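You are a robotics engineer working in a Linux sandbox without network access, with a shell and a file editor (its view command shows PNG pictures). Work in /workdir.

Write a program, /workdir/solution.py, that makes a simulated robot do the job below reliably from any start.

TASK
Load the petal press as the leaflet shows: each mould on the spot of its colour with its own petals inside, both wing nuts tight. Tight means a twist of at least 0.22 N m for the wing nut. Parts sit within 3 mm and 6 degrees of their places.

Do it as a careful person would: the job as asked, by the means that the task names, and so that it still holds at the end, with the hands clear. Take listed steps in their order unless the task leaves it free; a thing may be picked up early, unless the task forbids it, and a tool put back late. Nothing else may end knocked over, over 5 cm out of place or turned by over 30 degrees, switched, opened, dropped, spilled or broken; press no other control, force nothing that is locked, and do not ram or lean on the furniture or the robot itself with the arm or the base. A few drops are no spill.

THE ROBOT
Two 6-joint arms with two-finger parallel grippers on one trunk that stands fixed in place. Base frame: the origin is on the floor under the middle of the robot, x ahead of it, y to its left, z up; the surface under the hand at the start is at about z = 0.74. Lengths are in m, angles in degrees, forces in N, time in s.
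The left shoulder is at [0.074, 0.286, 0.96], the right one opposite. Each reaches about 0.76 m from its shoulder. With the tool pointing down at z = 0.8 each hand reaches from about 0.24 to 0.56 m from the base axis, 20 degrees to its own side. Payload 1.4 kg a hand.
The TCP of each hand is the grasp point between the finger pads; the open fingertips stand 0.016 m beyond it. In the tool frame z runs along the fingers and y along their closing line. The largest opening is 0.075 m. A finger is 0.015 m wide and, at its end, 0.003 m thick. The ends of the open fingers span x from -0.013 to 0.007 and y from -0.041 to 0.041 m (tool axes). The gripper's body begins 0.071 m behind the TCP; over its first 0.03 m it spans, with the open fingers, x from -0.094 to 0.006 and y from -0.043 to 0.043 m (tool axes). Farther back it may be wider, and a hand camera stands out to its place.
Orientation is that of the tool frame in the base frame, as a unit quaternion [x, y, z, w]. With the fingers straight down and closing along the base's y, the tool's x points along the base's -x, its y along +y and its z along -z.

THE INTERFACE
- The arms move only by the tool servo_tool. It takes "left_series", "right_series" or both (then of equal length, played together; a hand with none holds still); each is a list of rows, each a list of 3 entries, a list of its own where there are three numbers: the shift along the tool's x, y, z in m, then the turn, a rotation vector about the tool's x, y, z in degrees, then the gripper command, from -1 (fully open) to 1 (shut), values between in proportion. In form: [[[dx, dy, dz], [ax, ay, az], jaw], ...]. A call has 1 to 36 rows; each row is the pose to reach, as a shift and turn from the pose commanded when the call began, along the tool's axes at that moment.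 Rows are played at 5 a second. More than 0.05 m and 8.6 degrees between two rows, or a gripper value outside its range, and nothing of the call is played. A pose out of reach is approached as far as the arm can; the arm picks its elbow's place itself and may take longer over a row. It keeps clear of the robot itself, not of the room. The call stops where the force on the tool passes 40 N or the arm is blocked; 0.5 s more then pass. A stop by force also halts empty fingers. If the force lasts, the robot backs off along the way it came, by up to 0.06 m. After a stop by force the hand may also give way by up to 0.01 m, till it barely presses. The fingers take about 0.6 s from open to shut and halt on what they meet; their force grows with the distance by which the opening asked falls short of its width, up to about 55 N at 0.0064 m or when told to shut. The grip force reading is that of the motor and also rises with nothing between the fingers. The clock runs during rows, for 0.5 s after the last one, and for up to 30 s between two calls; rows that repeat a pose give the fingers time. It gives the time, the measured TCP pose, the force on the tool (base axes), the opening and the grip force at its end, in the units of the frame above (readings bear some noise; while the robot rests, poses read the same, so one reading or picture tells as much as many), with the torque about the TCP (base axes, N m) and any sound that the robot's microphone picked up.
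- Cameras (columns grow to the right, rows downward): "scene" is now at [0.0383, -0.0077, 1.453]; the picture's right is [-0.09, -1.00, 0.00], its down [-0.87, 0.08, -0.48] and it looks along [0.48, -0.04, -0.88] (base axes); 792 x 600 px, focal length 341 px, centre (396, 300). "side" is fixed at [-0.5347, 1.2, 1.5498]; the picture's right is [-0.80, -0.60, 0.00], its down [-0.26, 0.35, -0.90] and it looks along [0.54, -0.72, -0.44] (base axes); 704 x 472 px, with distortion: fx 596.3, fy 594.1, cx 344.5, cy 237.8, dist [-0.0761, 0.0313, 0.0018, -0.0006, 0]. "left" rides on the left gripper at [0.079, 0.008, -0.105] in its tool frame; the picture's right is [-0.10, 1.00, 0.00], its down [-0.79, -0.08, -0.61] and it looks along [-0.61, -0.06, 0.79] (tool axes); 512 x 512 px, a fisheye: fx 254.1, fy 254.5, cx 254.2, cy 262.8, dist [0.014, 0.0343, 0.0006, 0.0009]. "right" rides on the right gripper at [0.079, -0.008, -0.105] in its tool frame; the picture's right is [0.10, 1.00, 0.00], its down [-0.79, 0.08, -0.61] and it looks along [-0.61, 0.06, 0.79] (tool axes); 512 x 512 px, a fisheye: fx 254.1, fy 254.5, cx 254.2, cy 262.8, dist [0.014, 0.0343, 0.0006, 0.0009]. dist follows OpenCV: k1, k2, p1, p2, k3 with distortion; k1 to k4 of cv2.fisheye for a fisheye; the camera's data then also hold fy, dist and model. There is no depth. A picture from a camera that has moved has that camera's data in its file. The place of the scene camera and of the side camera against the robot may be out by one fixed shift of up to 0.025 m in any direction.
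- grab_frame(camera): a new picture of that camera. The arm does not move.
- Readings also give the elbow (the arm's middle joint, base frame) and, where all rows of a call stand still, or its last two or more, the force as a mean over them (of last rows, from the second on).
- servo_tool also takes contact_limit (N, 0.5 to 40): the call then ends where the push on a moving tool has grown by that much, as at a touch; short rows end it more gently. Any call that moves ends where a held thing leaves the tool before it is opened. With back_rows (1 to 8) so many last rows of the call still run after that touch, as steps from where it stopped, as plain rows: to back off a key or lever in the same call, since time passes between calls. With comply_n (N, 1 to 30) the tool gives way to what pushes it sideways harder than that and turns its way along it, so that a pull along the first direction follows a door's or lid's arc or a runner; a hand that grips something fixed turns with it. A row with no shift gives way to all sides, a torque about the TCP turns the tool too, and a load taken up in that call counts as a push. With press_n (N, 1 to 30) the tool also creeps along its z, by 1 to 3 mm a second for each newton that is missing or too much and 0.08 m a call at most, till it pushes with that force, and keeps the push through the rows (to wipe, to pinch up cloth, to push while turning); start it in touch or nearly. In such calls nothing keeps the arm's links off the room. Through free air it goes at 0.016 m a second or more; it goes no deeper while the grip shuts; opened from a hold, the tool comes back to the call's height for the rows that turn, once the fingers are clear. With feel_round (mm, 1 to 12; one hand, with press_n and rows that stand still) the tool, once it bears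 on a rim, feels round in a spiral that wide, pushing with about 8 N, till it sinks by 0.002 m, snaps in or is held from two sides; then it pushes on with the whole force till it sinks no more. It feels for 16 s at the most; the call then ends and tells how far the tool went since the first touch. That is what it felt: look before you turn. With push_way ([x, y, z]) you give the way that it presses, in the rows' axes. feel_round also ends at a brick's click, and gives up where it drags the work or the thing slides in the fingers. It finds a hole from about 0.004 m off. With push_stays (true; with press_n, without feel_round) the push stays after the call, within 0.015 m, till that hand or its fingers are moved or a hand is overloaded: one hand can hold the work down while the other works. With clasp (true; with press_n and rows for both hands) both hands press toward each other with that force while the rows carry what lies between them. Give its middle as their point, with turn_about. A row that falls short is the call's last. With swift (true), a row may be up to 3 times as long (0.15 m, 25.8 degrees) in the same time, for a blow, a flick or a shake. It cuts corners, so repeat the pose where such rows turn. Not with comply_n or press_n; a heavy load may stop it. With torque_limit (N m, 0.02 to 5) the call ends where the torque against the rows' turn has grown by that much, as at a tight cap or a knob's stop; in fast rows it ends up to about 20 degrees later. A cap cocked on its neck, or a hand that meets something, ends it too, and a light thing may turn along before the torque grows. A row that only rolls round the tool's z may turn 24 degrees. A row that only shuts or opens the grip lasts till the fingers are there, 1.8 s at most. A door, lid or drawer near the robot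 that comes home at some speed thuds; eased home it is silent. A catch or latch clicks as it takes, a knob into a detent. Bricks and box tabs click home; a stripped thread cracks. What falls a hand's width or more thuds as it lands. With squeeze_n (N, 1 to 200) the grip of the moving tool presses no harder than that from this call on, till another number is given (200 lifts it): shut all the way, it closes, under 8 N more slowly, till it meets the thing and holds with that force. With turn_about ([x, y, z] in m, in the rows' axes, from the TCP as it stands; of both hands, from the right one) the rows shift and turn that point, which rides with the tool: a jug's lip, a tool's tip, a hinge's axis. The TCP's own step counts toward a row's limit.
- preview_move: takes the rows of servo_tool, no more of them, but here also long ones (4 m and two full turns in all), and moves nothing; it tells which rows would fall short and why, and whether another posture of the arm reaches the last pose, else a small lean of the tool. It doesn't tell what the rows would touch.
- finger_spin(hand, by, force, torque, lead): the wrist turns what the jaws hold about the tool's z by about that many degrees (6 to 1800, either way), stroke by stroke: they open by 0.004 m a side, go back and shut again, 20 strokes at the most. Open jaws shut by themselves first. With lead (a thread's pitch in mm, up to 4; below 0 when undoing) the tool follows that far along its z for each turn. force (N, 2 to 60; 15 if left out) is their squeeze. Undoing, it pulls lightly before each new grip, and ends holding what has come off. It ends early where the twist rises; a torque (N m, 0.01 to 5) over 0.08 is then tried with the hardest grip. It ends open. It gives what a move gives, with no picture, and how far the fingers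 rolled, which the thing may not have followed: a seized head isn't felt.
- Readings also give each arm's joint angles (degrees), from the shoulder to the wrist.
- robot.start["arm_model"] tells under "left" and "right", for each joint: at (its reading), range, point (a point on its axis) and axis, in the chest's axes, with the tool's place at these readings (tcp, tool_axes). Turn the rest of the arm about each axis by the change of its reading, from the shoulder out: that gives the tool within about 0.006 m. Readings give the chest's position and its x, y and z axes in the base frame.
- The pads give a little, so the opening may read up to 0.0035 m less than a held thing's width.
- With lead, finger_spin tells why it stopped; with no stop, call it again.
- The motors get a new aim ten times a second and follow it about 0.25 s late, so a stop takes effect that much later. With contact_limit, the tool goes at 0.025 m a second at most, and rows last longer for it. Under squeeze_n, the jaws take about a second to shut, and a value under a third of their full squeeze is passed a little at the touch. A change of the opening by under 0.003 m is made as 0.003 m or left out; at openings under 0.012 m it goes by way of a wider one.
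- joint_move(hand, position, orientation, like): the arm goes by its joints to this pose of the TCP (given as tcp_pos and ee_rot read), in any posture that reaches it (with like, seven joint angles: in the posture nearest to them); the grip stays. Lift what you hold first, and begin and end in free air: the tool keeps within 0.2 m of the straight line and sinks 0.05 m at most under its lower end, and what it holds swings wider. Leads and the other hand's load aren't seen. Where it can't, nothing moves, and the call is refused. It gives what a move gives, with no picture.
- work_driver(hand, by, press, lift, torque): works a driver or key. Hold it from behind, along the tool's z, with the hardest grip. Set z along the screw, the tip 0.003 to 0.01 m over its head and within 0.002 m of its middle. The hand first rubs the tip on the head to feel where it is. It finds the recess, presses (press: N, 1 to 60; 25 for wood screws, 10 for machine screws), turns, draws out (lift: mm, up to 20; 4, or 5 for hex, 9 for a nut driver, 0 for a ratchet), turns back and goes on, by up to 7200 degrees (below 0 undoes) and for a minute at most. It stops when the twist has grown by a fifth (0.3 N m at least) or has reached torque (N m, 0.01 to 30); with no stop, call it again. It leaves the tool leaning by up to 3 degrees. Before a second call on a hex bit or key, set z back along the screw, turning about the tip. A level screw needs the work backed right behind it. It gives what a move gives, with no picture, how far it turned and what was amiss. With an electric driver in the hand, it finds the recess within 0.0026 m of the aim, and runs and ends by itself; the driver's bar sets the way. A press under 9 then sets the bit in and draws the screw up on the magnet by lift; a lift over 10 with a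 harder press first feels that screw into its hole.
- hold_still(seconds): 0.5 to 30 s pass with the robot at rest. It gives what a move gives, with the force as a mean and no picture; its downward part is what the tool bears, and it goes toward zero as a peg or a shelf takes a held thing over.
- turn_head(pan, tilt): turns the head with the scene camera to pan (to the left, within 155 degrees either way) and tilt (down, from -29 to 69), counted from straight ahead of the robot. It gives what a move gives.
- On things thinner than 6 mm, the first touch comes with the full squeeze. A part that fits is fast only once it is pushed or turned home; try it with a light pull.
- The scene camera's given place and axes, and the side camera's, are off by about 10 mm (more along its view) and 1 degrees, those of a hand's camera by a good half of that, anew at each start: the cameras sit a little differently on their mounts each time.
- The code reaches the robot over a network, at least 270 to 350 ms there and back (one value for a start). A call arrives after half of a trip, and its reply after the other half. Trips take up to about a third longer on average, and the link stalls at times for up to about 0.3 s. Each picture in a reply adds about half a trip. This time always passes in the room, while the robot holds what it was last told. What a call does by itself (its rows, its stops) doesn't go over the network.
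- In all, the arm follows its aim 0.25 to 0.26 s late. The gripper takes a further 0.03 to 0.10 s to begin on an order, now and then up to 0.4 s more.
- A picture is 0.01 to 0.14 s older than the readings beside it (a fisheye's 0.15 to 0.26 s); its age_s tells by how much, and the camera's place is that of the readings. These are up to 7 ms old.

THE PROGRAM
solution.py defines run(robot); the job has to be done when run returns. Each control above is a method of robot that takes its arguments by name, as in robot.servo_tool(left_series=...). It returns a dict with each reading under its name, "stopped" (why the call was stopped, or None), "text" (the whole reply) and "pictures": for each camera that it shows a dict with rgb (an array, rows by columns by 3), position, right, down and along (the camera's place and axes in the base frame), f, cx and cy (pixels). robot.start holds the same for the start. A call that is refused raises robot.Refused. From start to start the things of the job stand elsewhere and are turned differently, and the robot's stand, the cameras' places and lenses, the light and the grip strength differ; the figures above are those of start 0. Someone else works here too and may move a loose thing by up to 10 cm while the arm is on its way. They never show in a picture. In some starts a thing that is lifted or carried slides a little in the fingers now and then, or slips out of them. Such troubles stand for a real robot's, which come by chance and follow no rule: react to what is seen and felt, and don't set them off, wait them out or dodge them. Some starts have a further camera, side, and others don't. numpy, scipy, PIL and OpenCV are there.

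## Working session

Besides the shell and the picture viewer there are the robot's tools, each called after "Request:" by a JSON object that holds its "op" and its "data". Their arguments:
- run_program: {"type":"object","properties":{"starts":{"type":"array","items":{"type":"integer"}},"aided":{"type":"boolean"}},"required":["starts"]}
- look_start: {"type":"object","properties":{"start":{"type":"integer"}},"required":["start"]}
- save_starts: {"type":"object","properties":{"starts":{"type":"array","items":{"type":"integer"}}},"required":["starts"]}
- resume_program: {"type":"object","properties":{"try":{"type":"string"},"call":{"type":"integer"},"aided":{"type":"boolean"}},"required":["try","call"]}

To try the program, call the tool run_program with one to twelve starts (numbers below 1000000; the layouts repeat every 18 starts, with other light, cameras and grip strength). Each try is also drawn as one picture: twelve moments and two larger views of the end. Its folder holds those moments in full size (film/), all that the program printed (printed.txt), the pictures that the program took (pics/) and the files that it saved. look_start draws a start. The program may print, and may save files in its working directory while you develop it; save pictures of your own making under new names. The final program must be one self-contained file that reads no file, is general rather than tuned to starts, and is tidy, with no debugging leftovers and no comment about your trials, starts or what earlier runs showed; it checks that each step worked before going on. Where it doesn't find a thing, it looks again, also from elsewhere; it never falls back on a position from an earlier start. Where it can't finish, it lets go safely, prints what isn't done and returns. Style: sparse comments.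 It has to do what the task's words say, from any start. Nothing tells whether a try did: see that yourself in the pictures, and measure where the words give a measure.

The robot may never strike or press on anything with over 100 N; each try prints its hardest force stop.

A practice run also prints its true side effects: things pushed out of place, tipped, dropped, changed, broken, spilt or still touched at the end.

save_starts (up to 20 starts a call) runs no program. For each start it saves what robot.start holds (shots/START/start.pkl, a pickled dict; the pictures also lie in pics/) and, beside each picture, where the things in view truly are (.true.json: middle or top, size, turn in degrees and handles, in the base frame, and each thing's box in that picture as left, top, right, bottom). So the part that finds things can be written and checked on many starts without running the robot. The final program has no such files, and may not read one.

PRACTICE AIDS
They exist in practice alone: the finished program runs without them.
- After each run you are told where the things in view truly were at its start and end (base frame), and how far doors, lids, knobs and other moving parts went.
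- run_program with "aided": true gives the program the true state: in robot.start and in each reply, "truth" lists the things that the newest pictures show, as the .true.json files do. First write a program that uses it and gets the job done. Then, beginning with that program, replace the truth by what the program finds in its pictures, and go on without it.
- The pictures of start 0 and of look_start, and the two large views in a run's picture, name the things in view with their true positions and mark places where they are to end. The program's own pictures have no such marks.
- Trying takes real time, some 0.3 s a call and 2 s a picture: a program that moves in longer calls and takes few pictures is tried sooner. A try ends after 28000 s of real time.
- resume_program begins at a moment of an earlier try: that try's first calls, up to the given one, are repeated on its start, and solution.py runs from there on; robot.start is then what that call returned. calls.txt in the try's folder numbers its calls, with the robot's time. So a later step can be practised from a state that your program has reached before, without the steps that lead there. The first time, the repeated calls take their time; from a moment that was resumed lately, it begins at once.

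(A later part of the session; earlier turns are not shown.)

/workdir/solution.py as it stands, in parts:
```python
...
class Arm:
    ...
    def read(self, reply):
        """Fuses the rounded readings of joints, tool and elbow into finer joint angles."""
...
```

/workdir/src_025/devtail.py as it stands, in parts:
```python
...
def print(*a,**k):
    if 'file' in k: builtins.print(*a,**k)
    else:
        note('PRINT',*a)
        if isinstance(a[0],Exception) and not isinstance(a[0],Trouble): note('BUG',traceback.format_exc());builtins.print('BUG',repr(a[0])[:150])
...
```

```bash
cd /workdir && python - <<'E'
import glob,os,re,json
fs=sorted(glob.glob('runs/026_start44002/pics/*.png'),key=lambda f:int(os.path.basename(f).split('_')[0]))
print(' '.join(os.path.basename(f)[:-4].replace('_right','R').replace('_left','L').replace('_scene','S') for f in fs))
print(open(fs[10][:-4]+'.json').read()[:800])
E
awk '{print $4}' runs/026_start44002/calls.txt | sort | uniq -c; awk 'NF>4' runs/026_start44002/calls.txt | head; grep -n "arm stopped\|the {.*} arm\|stopped" solution.py | head -20; for d in runs/025_* runs/026_*; do echo "== $d"; cat $d/printed.txt | cut -c1-110; done
```

```text
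000S 000L 000R 000_side 005S 009R 012R 015R 021L 024L 027L 031L 035L 037L 043L 046L 048L 052L 056L 060L 063L 066L 070L 076L 084R 088R 091R 094R 097R 102R 104R 107R 111R 116R 121R 124R 128R 131R 134R 138R 141R 145R 148R 151R 155R 157R 164R 171L 175L 177L 180L 186L 193R 196R 199R 203R 205R 208R 210R 212R 216R 223L 226L 229L 232L 234L 238L 243L 250R 253R 255R 258R 260R 263R 267R 271R 275R 280R 284R 288R 292R 296R 301R 304R 307R 309R 314R 316R 318R 322R 326R 330R 334R 336R 340R 343R 346R 348R 353R 355R 357R 361R 364R 366R 373R 375R 379R 382R 386R 388R 391R 393R 395R 399R 402R 404R 408R 411R 414R 416R 419R 421R 423R 426R 428R 433R 436R 439R 441R 445R 447R 449R 454R 458R 461R 465R 468R 471R 474R 478R 485L 488L 491L 493L 496L 501L 508R 511R 514R 517R 519R 522R 524R 526R 531R 537L 540L 542L 546L 552L 558R 561R 564R 566R 569R 571R 573R 578R 581R 587L 590L 593L 595L 599L 605L 610R 613R 616R 618R 621R 623R 625R 629R 634R 638R 642R 646R 650R 654R 658R 662R 665R 668R 670R 674R 676R 678R 680R 684R 688R 691R 694R 697R 700R 702R 707R 709R 711R 713R 717R 720R 723R 726R 729R 731R 734R 736R 738R 740R 744R 749R 752R 755R 758R 760R 764R 766R 768R 772R 774R 777R 781R 784R 786R 791R 793R 795R 797R 800R 804R 807R 810R 813R 815R 819R 824R 828R 831R 834R 836R 839R 841R 843R 847R 850R 853R 857R 860R 862R 866R 872R 875R 878R 880R 884R 886R 888R 892R 895R 898R 900R 903R 907R 910R 915R 918R 922R 925R 929R 932R 936R 939R 943R 947R 951R 954R 958R 961R 965R 968R 972R 975R 980R 983R 987R 990R 1006R 1009R 1012R 1016R 1019R 1023R 1027R 1030R 1033R 1036R 1040R 1043R 1047R 1050R 1054R 1057R 1061R 1064R 1069R 1072R 1075R 1079R 1082R 1086R 1089R 1092R 1096R 1099R 1102R 1107R 1110R 1114R 1117R 1120R 1123R 1136R 1140S
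{"position": [0.3685, 0.0758, 0.9683], "right": [0.9643, 0.1946, 0.1797], "down": [0.039, -0.7755, 0.6302], "along": [0.2621, -0.6007, -0.7553], "f": 254.1, "cx": 254.2, "cy": 262.8, "fy": 254.5, "dist": [0.014, 0.0343, 0.0006, 0.0009], "model": "fisheye", "age_s": 0.197}
    329 grab_frame
     32 joint_move
    707 servo_tool
      1 turn_head
1156:        if reply["stopped"]:
1159:            raise Trouble("the %s arm %s" % (self.name, reply["stopped"]))
== runs/025_start20028
the fingers do not get round teal lid
The press is loaded and tight.
== runs/025_start21008
The press is loaded and tight.
== runs/025_start22019
the grip on red petal stack failed
nut 1 does not go in
nut 2 is not as it was
The press is loaded and tight.
== runs/025_start23012
The press is loaded and tight.
== runs/025_start24023
The press is loaded and tight.
== runs/025_start25016
things have moved near sleeve 2
sleeve 1 is not as it was
The press is loaded and tight.
== runs/025_start26027
The press is loaded and tight.
== runs/025_start27001
teal lower mould does not go in
The press is loaded and tight.
== runs/025_start28014
the fingers do not get round blue lower mould
the fingers do not get round blue lower mould
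The press is loaded and tight.
== runs/025_start29025
teal lower mould is not as it was
The press is loaded and tight.
== runs/025_start30018
red petal stack is not as it was
The press is loaded and tight.
== runs/025_start31030
the left arm stopped in row 5 (left hand): the held thing left the tool; the commanded pose is now the measure
The press is loaded and tight.
== runs/026_start40014
sleeve 2 is not as it was
The press is loaded and tight.
== runs/026_start41007
nut 1 does not go in
The press is loaded and tight.
== runs/026_start42016
white lid is not as it was
the right arm stopped in row 6 (right hand): the held thing left the tool; the commanded pose is now the measu
nut 2 is not as it was
The press is loaded and tight.
== runs/026_start43009
yellow lid does not go in
The press is loaded and tight.
== runs/026_start44002
the fingers do not get round blue lower mould
blue lower mould has slipped out
the right arm stopped in row 9 (right hand): the force on the tool passed its limit at 40 N (the readings are 
The press is loaded and tight.
== runs/026_start45013
The press is loaded and tight.
== runs/026_start46023
The press is loaded and tight.
== runs/026_start47010
The press is loaded and tight.
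== runs/026_start48013
The press is loaded and tight.
== runs/026_start49009
teal lower mould is not as it was
white lid does not go in
the grip on washer 1 failed
The press is loaded and tight.
== runs/026_start50008
yellow lower mould is not as it was
the right arm stopped in row 9 (right hand): the held thing left the tool; the commanded pose is now the measu
the fingers do not get round washer 1
nut 2 is not as it was
The press is loaded and tight.
```

View /workdir/runs/026_start44002/film.png

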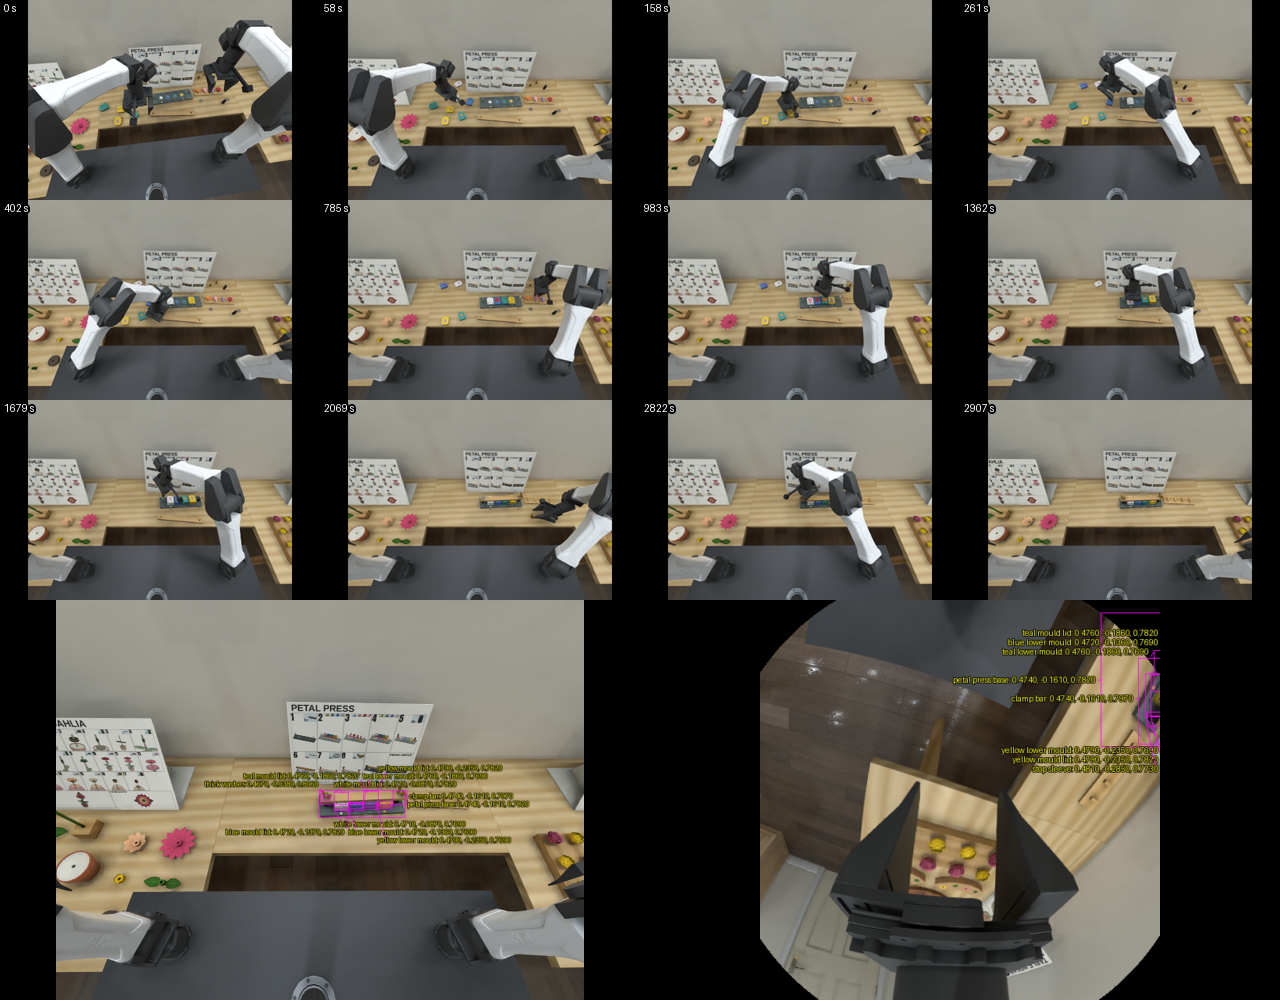

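```bash
cd /workdir && python - <<'E'
import glob,os,cv2,numpy as np
fs=sorted(glob.glob('runs/026_start44002/pics/*_right.png'),key=lambda f:int(os.path.basename(f).split('_')[0]))
sel=[f for f in fs if 84<=int(os.path.basename(f).split('_')[0])<=216]
T=[]
for f in sel:
    im=cv2.resize(cv2.imread(f)[100:440,86:426],(240,240))
    cv2.putText(im,os.path.basename(f)[:-4],(3,14),0,0.5,(0,255,255),1);T.append(im)
while len(T)%8:T.append(np.zeros_like(T[0]))
cv2.imwrite('stop44002.png',np.vstack([np.hstack(T[i:i+8]) for i in range(0,len(T),8)]))
E
```

```text
(no output)
```

View /workdir/stop44002.png

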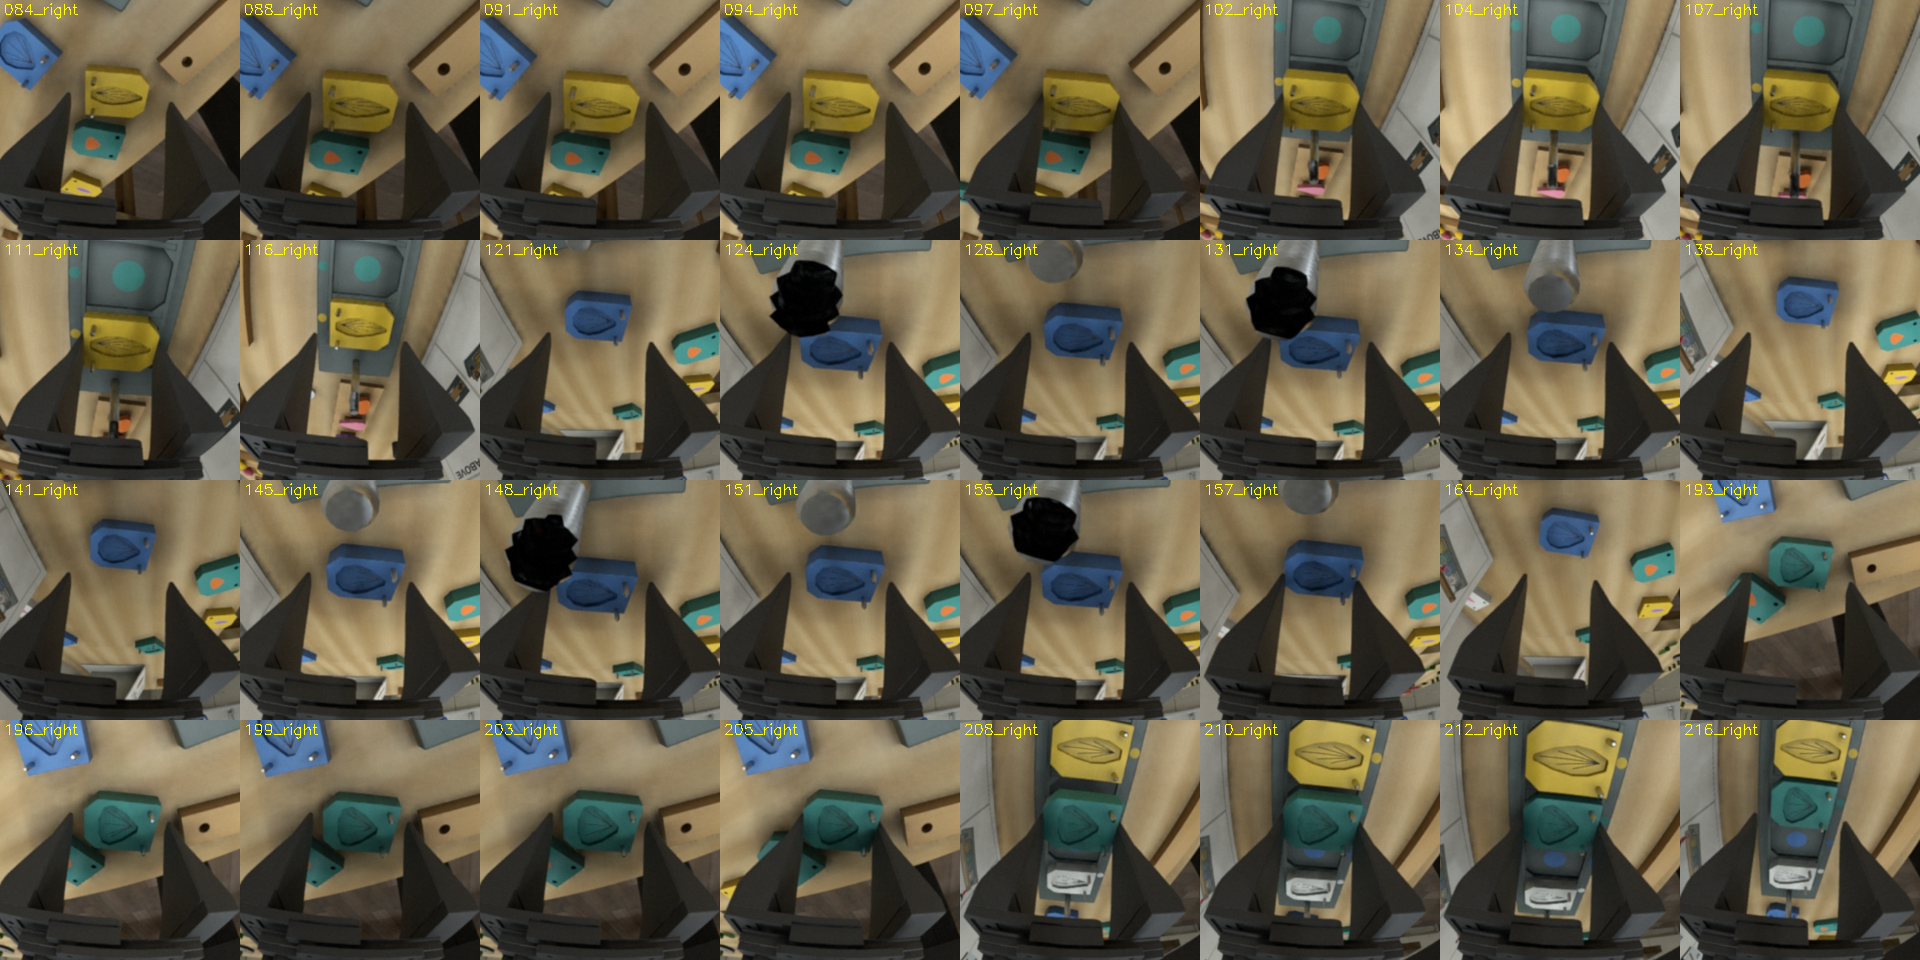

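```bash
cd /workdir && python - <<'E'
import glob,os,cv2,numpy as np
num=lambda f:int(os.path.basename(f).split('_')[0])
fs=sorted(glob.glob('runs/026_start44002/pics/*_right.png')+glob.glob('runs/026_start44002/pics/*_left.png'),key=num)
for name,(a,b) in {'A':(157,480),'B':(480,830)}.items():
    T=[]
    for f in fs:
        if a<=num(f)<=b:
            im=cv2.resize(cv2.imread(f)[100:440,86:426],(160,160))
            cv2.putText(im,os.path.basename(f)[:-4],(3,12),0,0.42,(0,255,255),1);T.append(im)
    while len(T)%12:T.append(np.zeros_like(T[0]))
    cv2.imwrite('stop44002%s.png'%name,np.vstack([np.hstack(T[i:i+12]) for i in range(0,len(T),12)]))
E
grep -n -i "camera\|CAM" solution.py | sed -n 1,80p
```

```text
3:The parts are found with the head camera and then followed in the hand cameras by fitting their modelled edges.
213:def camera_pose(picture):
256:    """Convex solids and printed marks, with samples along every edge that a camera can see."""
381:        self.pose = camera_pose(picture)
496:        """Robust edge fit. model(x) gives the camera's and the things' poses, links their twists per unit of x.
761:    def __init__(self, world, view, camera, bodies, screens=()):
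762:        self.world, self.view, self.camera, self.bodies, self.screens = world, view, camera, bodies, screens
767:        return self.camera.pose(x), [b.pose(x) for b in bodies]
770:        self.view.pose = self.camera.pose(self.x)
786:            eye, own = eye[:3, 3], self.camera.link()
810:        links = [node.link() for node in (self.camera, *bodies)]
1069:        self.camera = Body(world, name + " camera")
1074:        mount = inv(self.chain.fk(self.q)) @ camera_pose(robot.start["pictures"][name])
1075:        self.camera.put(self.pose() @ mount, sigmas(6, 8, 0.4, 0.4), self)
1235:        self.head = Body(self.world, "head camera")
1255:    def picture(self, camera):
1256:        return View(self.robot.grab_frame(camera=camera)["pictures"][camera])
1284:        """Where these points would be if the head camera had truly been where its first picture said."""
1304:        """All that the head has found shares the error of the head camera's place."""
1397:    def track(self, view, camera, fingers=(), screens=(), held=None):
1399:        eye = camera.pose()[:3, 3]
1405:        bodies = [b for b in scale if (camera is self.head or scale[b] > 550) and b not in hidden]
1407:        match = Match(self.world, view, camera, bodies, screens)
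1415:            view.pose, hand = camera.pose(match.x), [(shape, node.pose(match.x)) for shape, node in screens]
1428:        view.pose = camera.pose()
1435:        return self.track(view, arm.camera, [] if arm.holding else arm.fingers, arm.screens, arm.holding)
1459:        match = Match(self.world, view, arm.camera, [b for b in self.parts if b.known], arm.screens)
1938:        """Where a held part has come down. A petal stack's distance from the camera follows from the rim's height."""
1941:            entry, sight = ENTRY["petal"] * MM, unit(apply(inv(body.pose()), arm.camera.pose()[:3, 3]))
2004:        """Lifts a part that has not gone in straight off the press and lays it down where it came from."""
```

View /workdir/stop44002A.png

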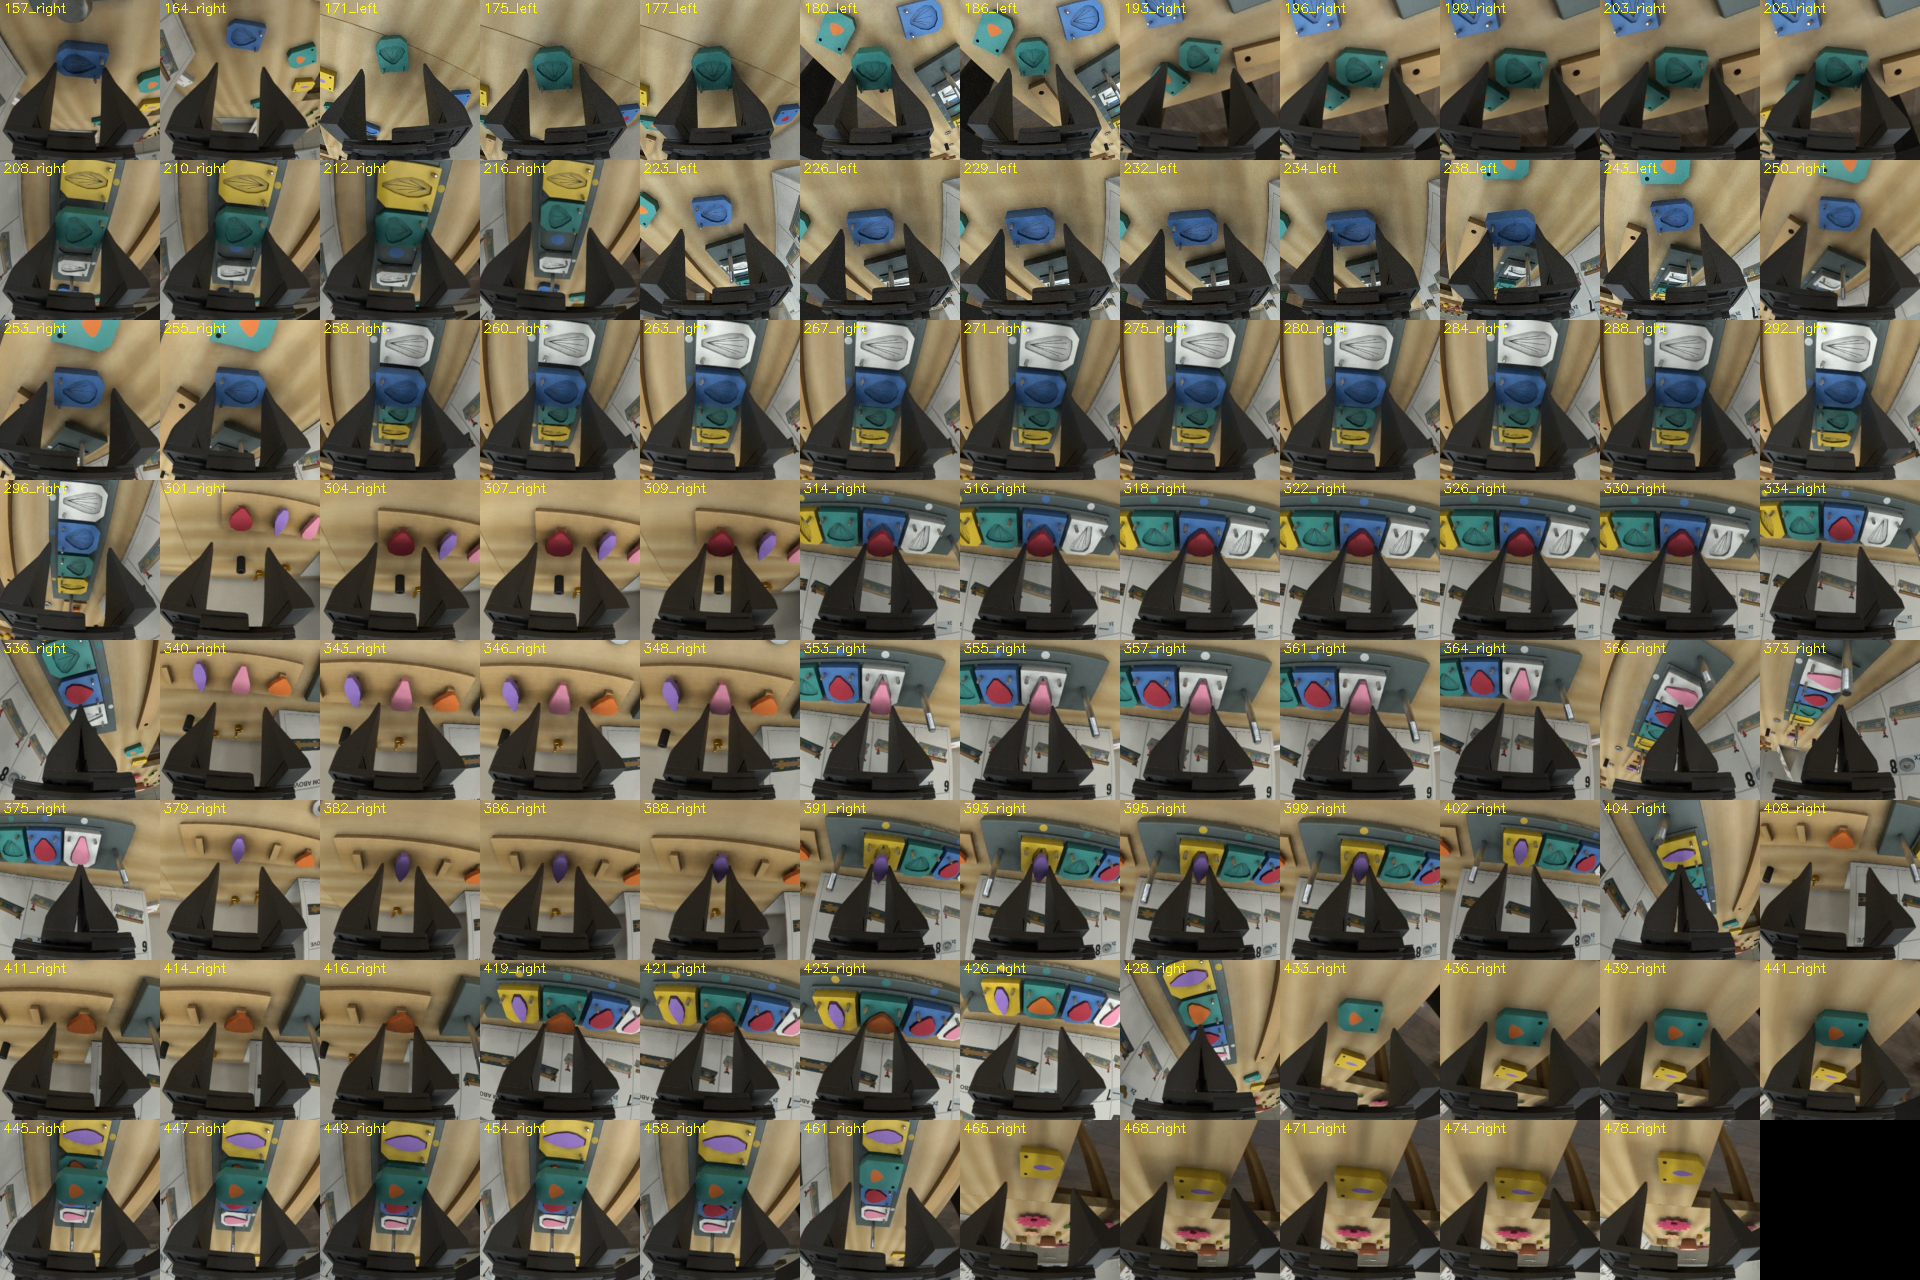

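View /workdir/stop44002B.png

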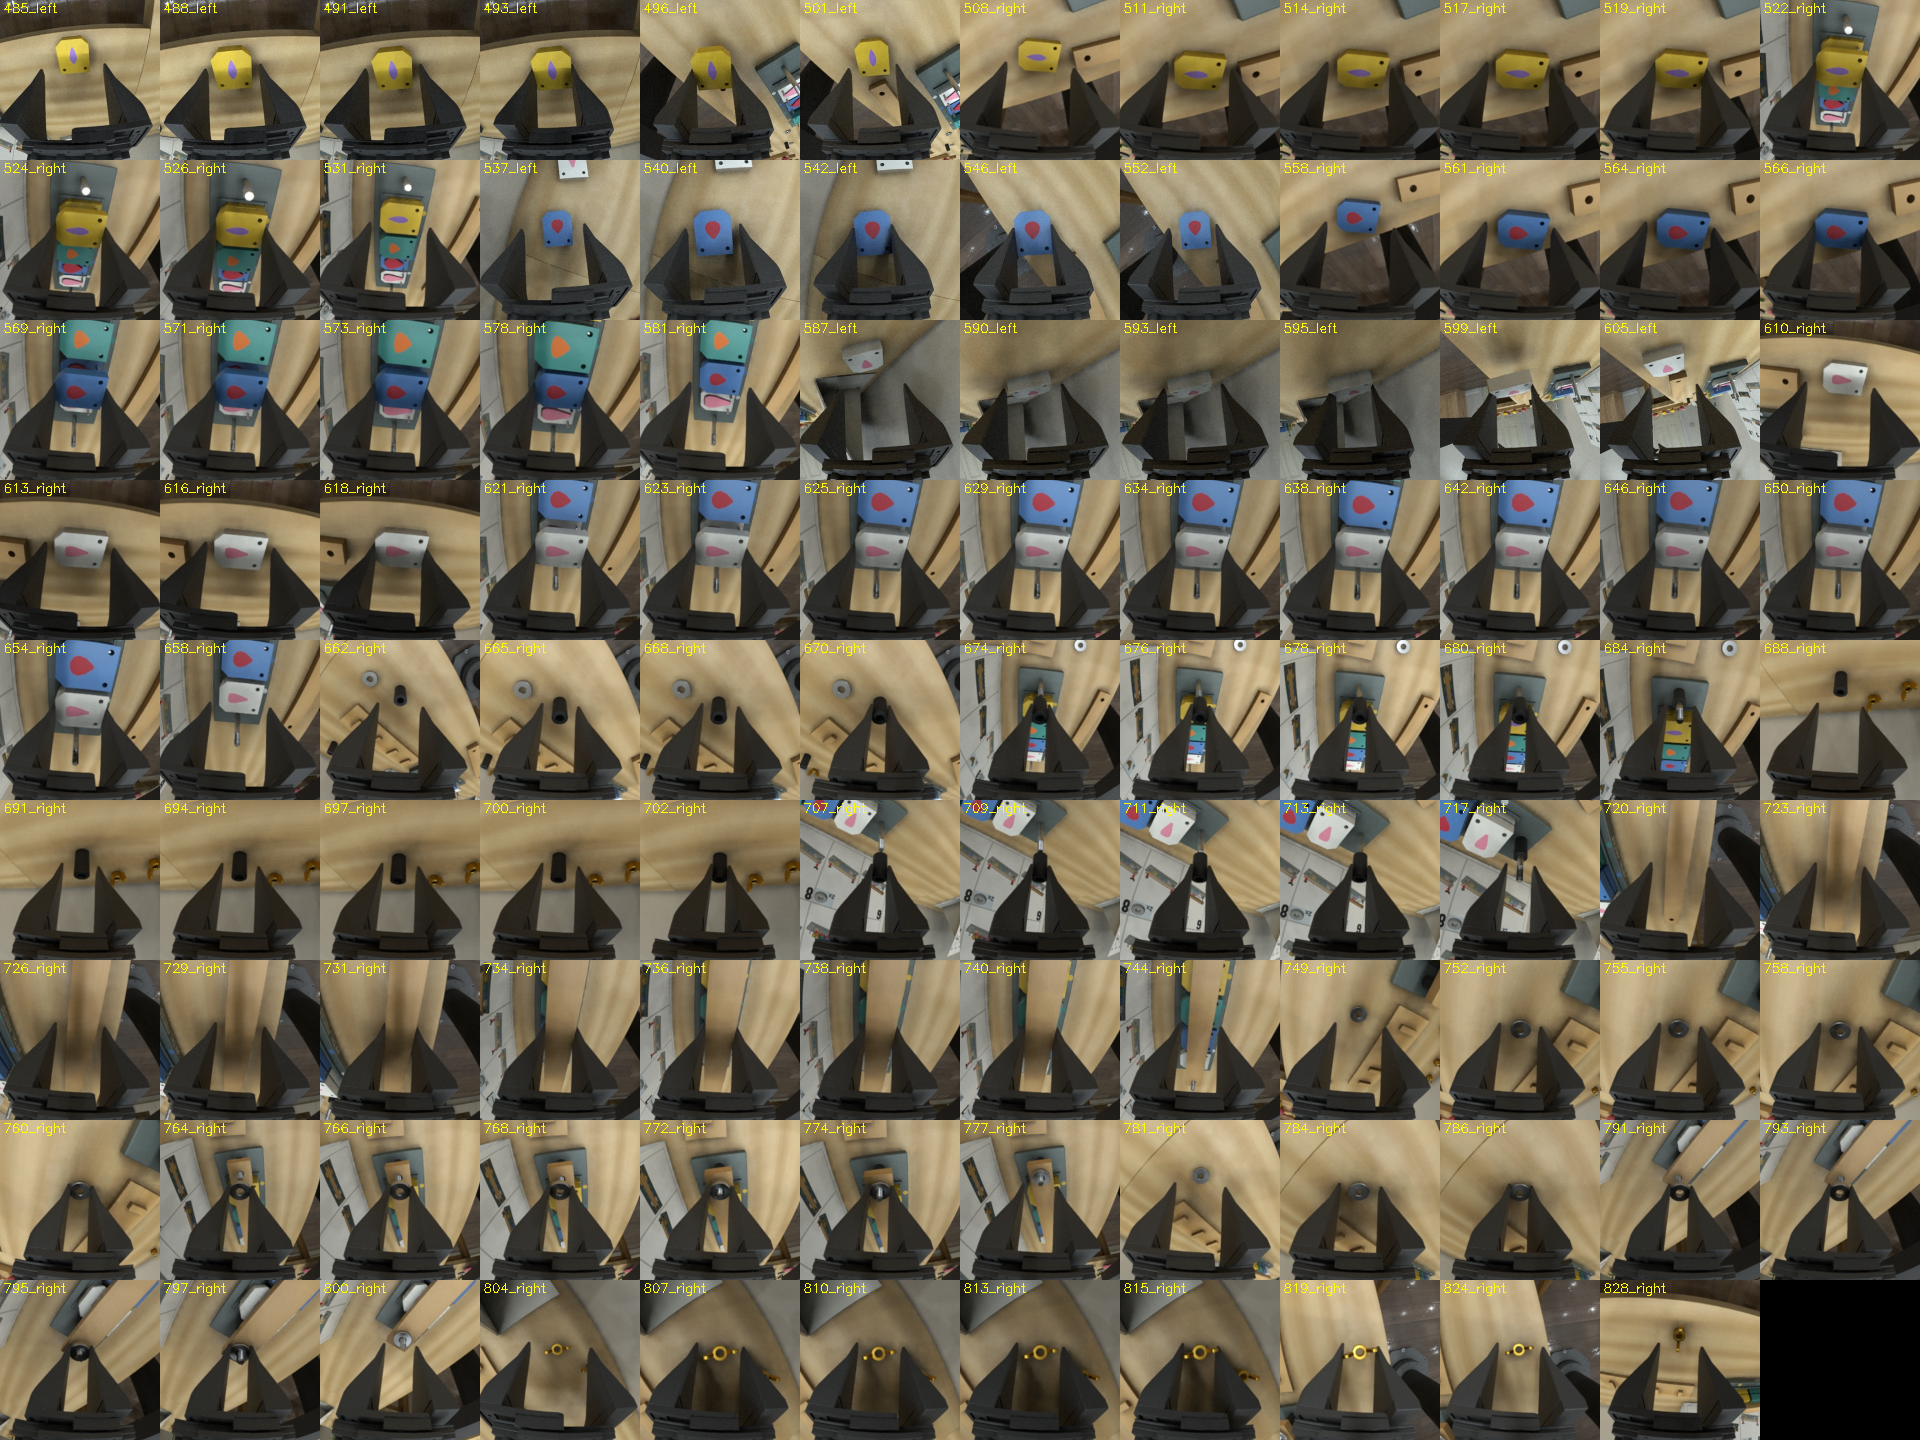

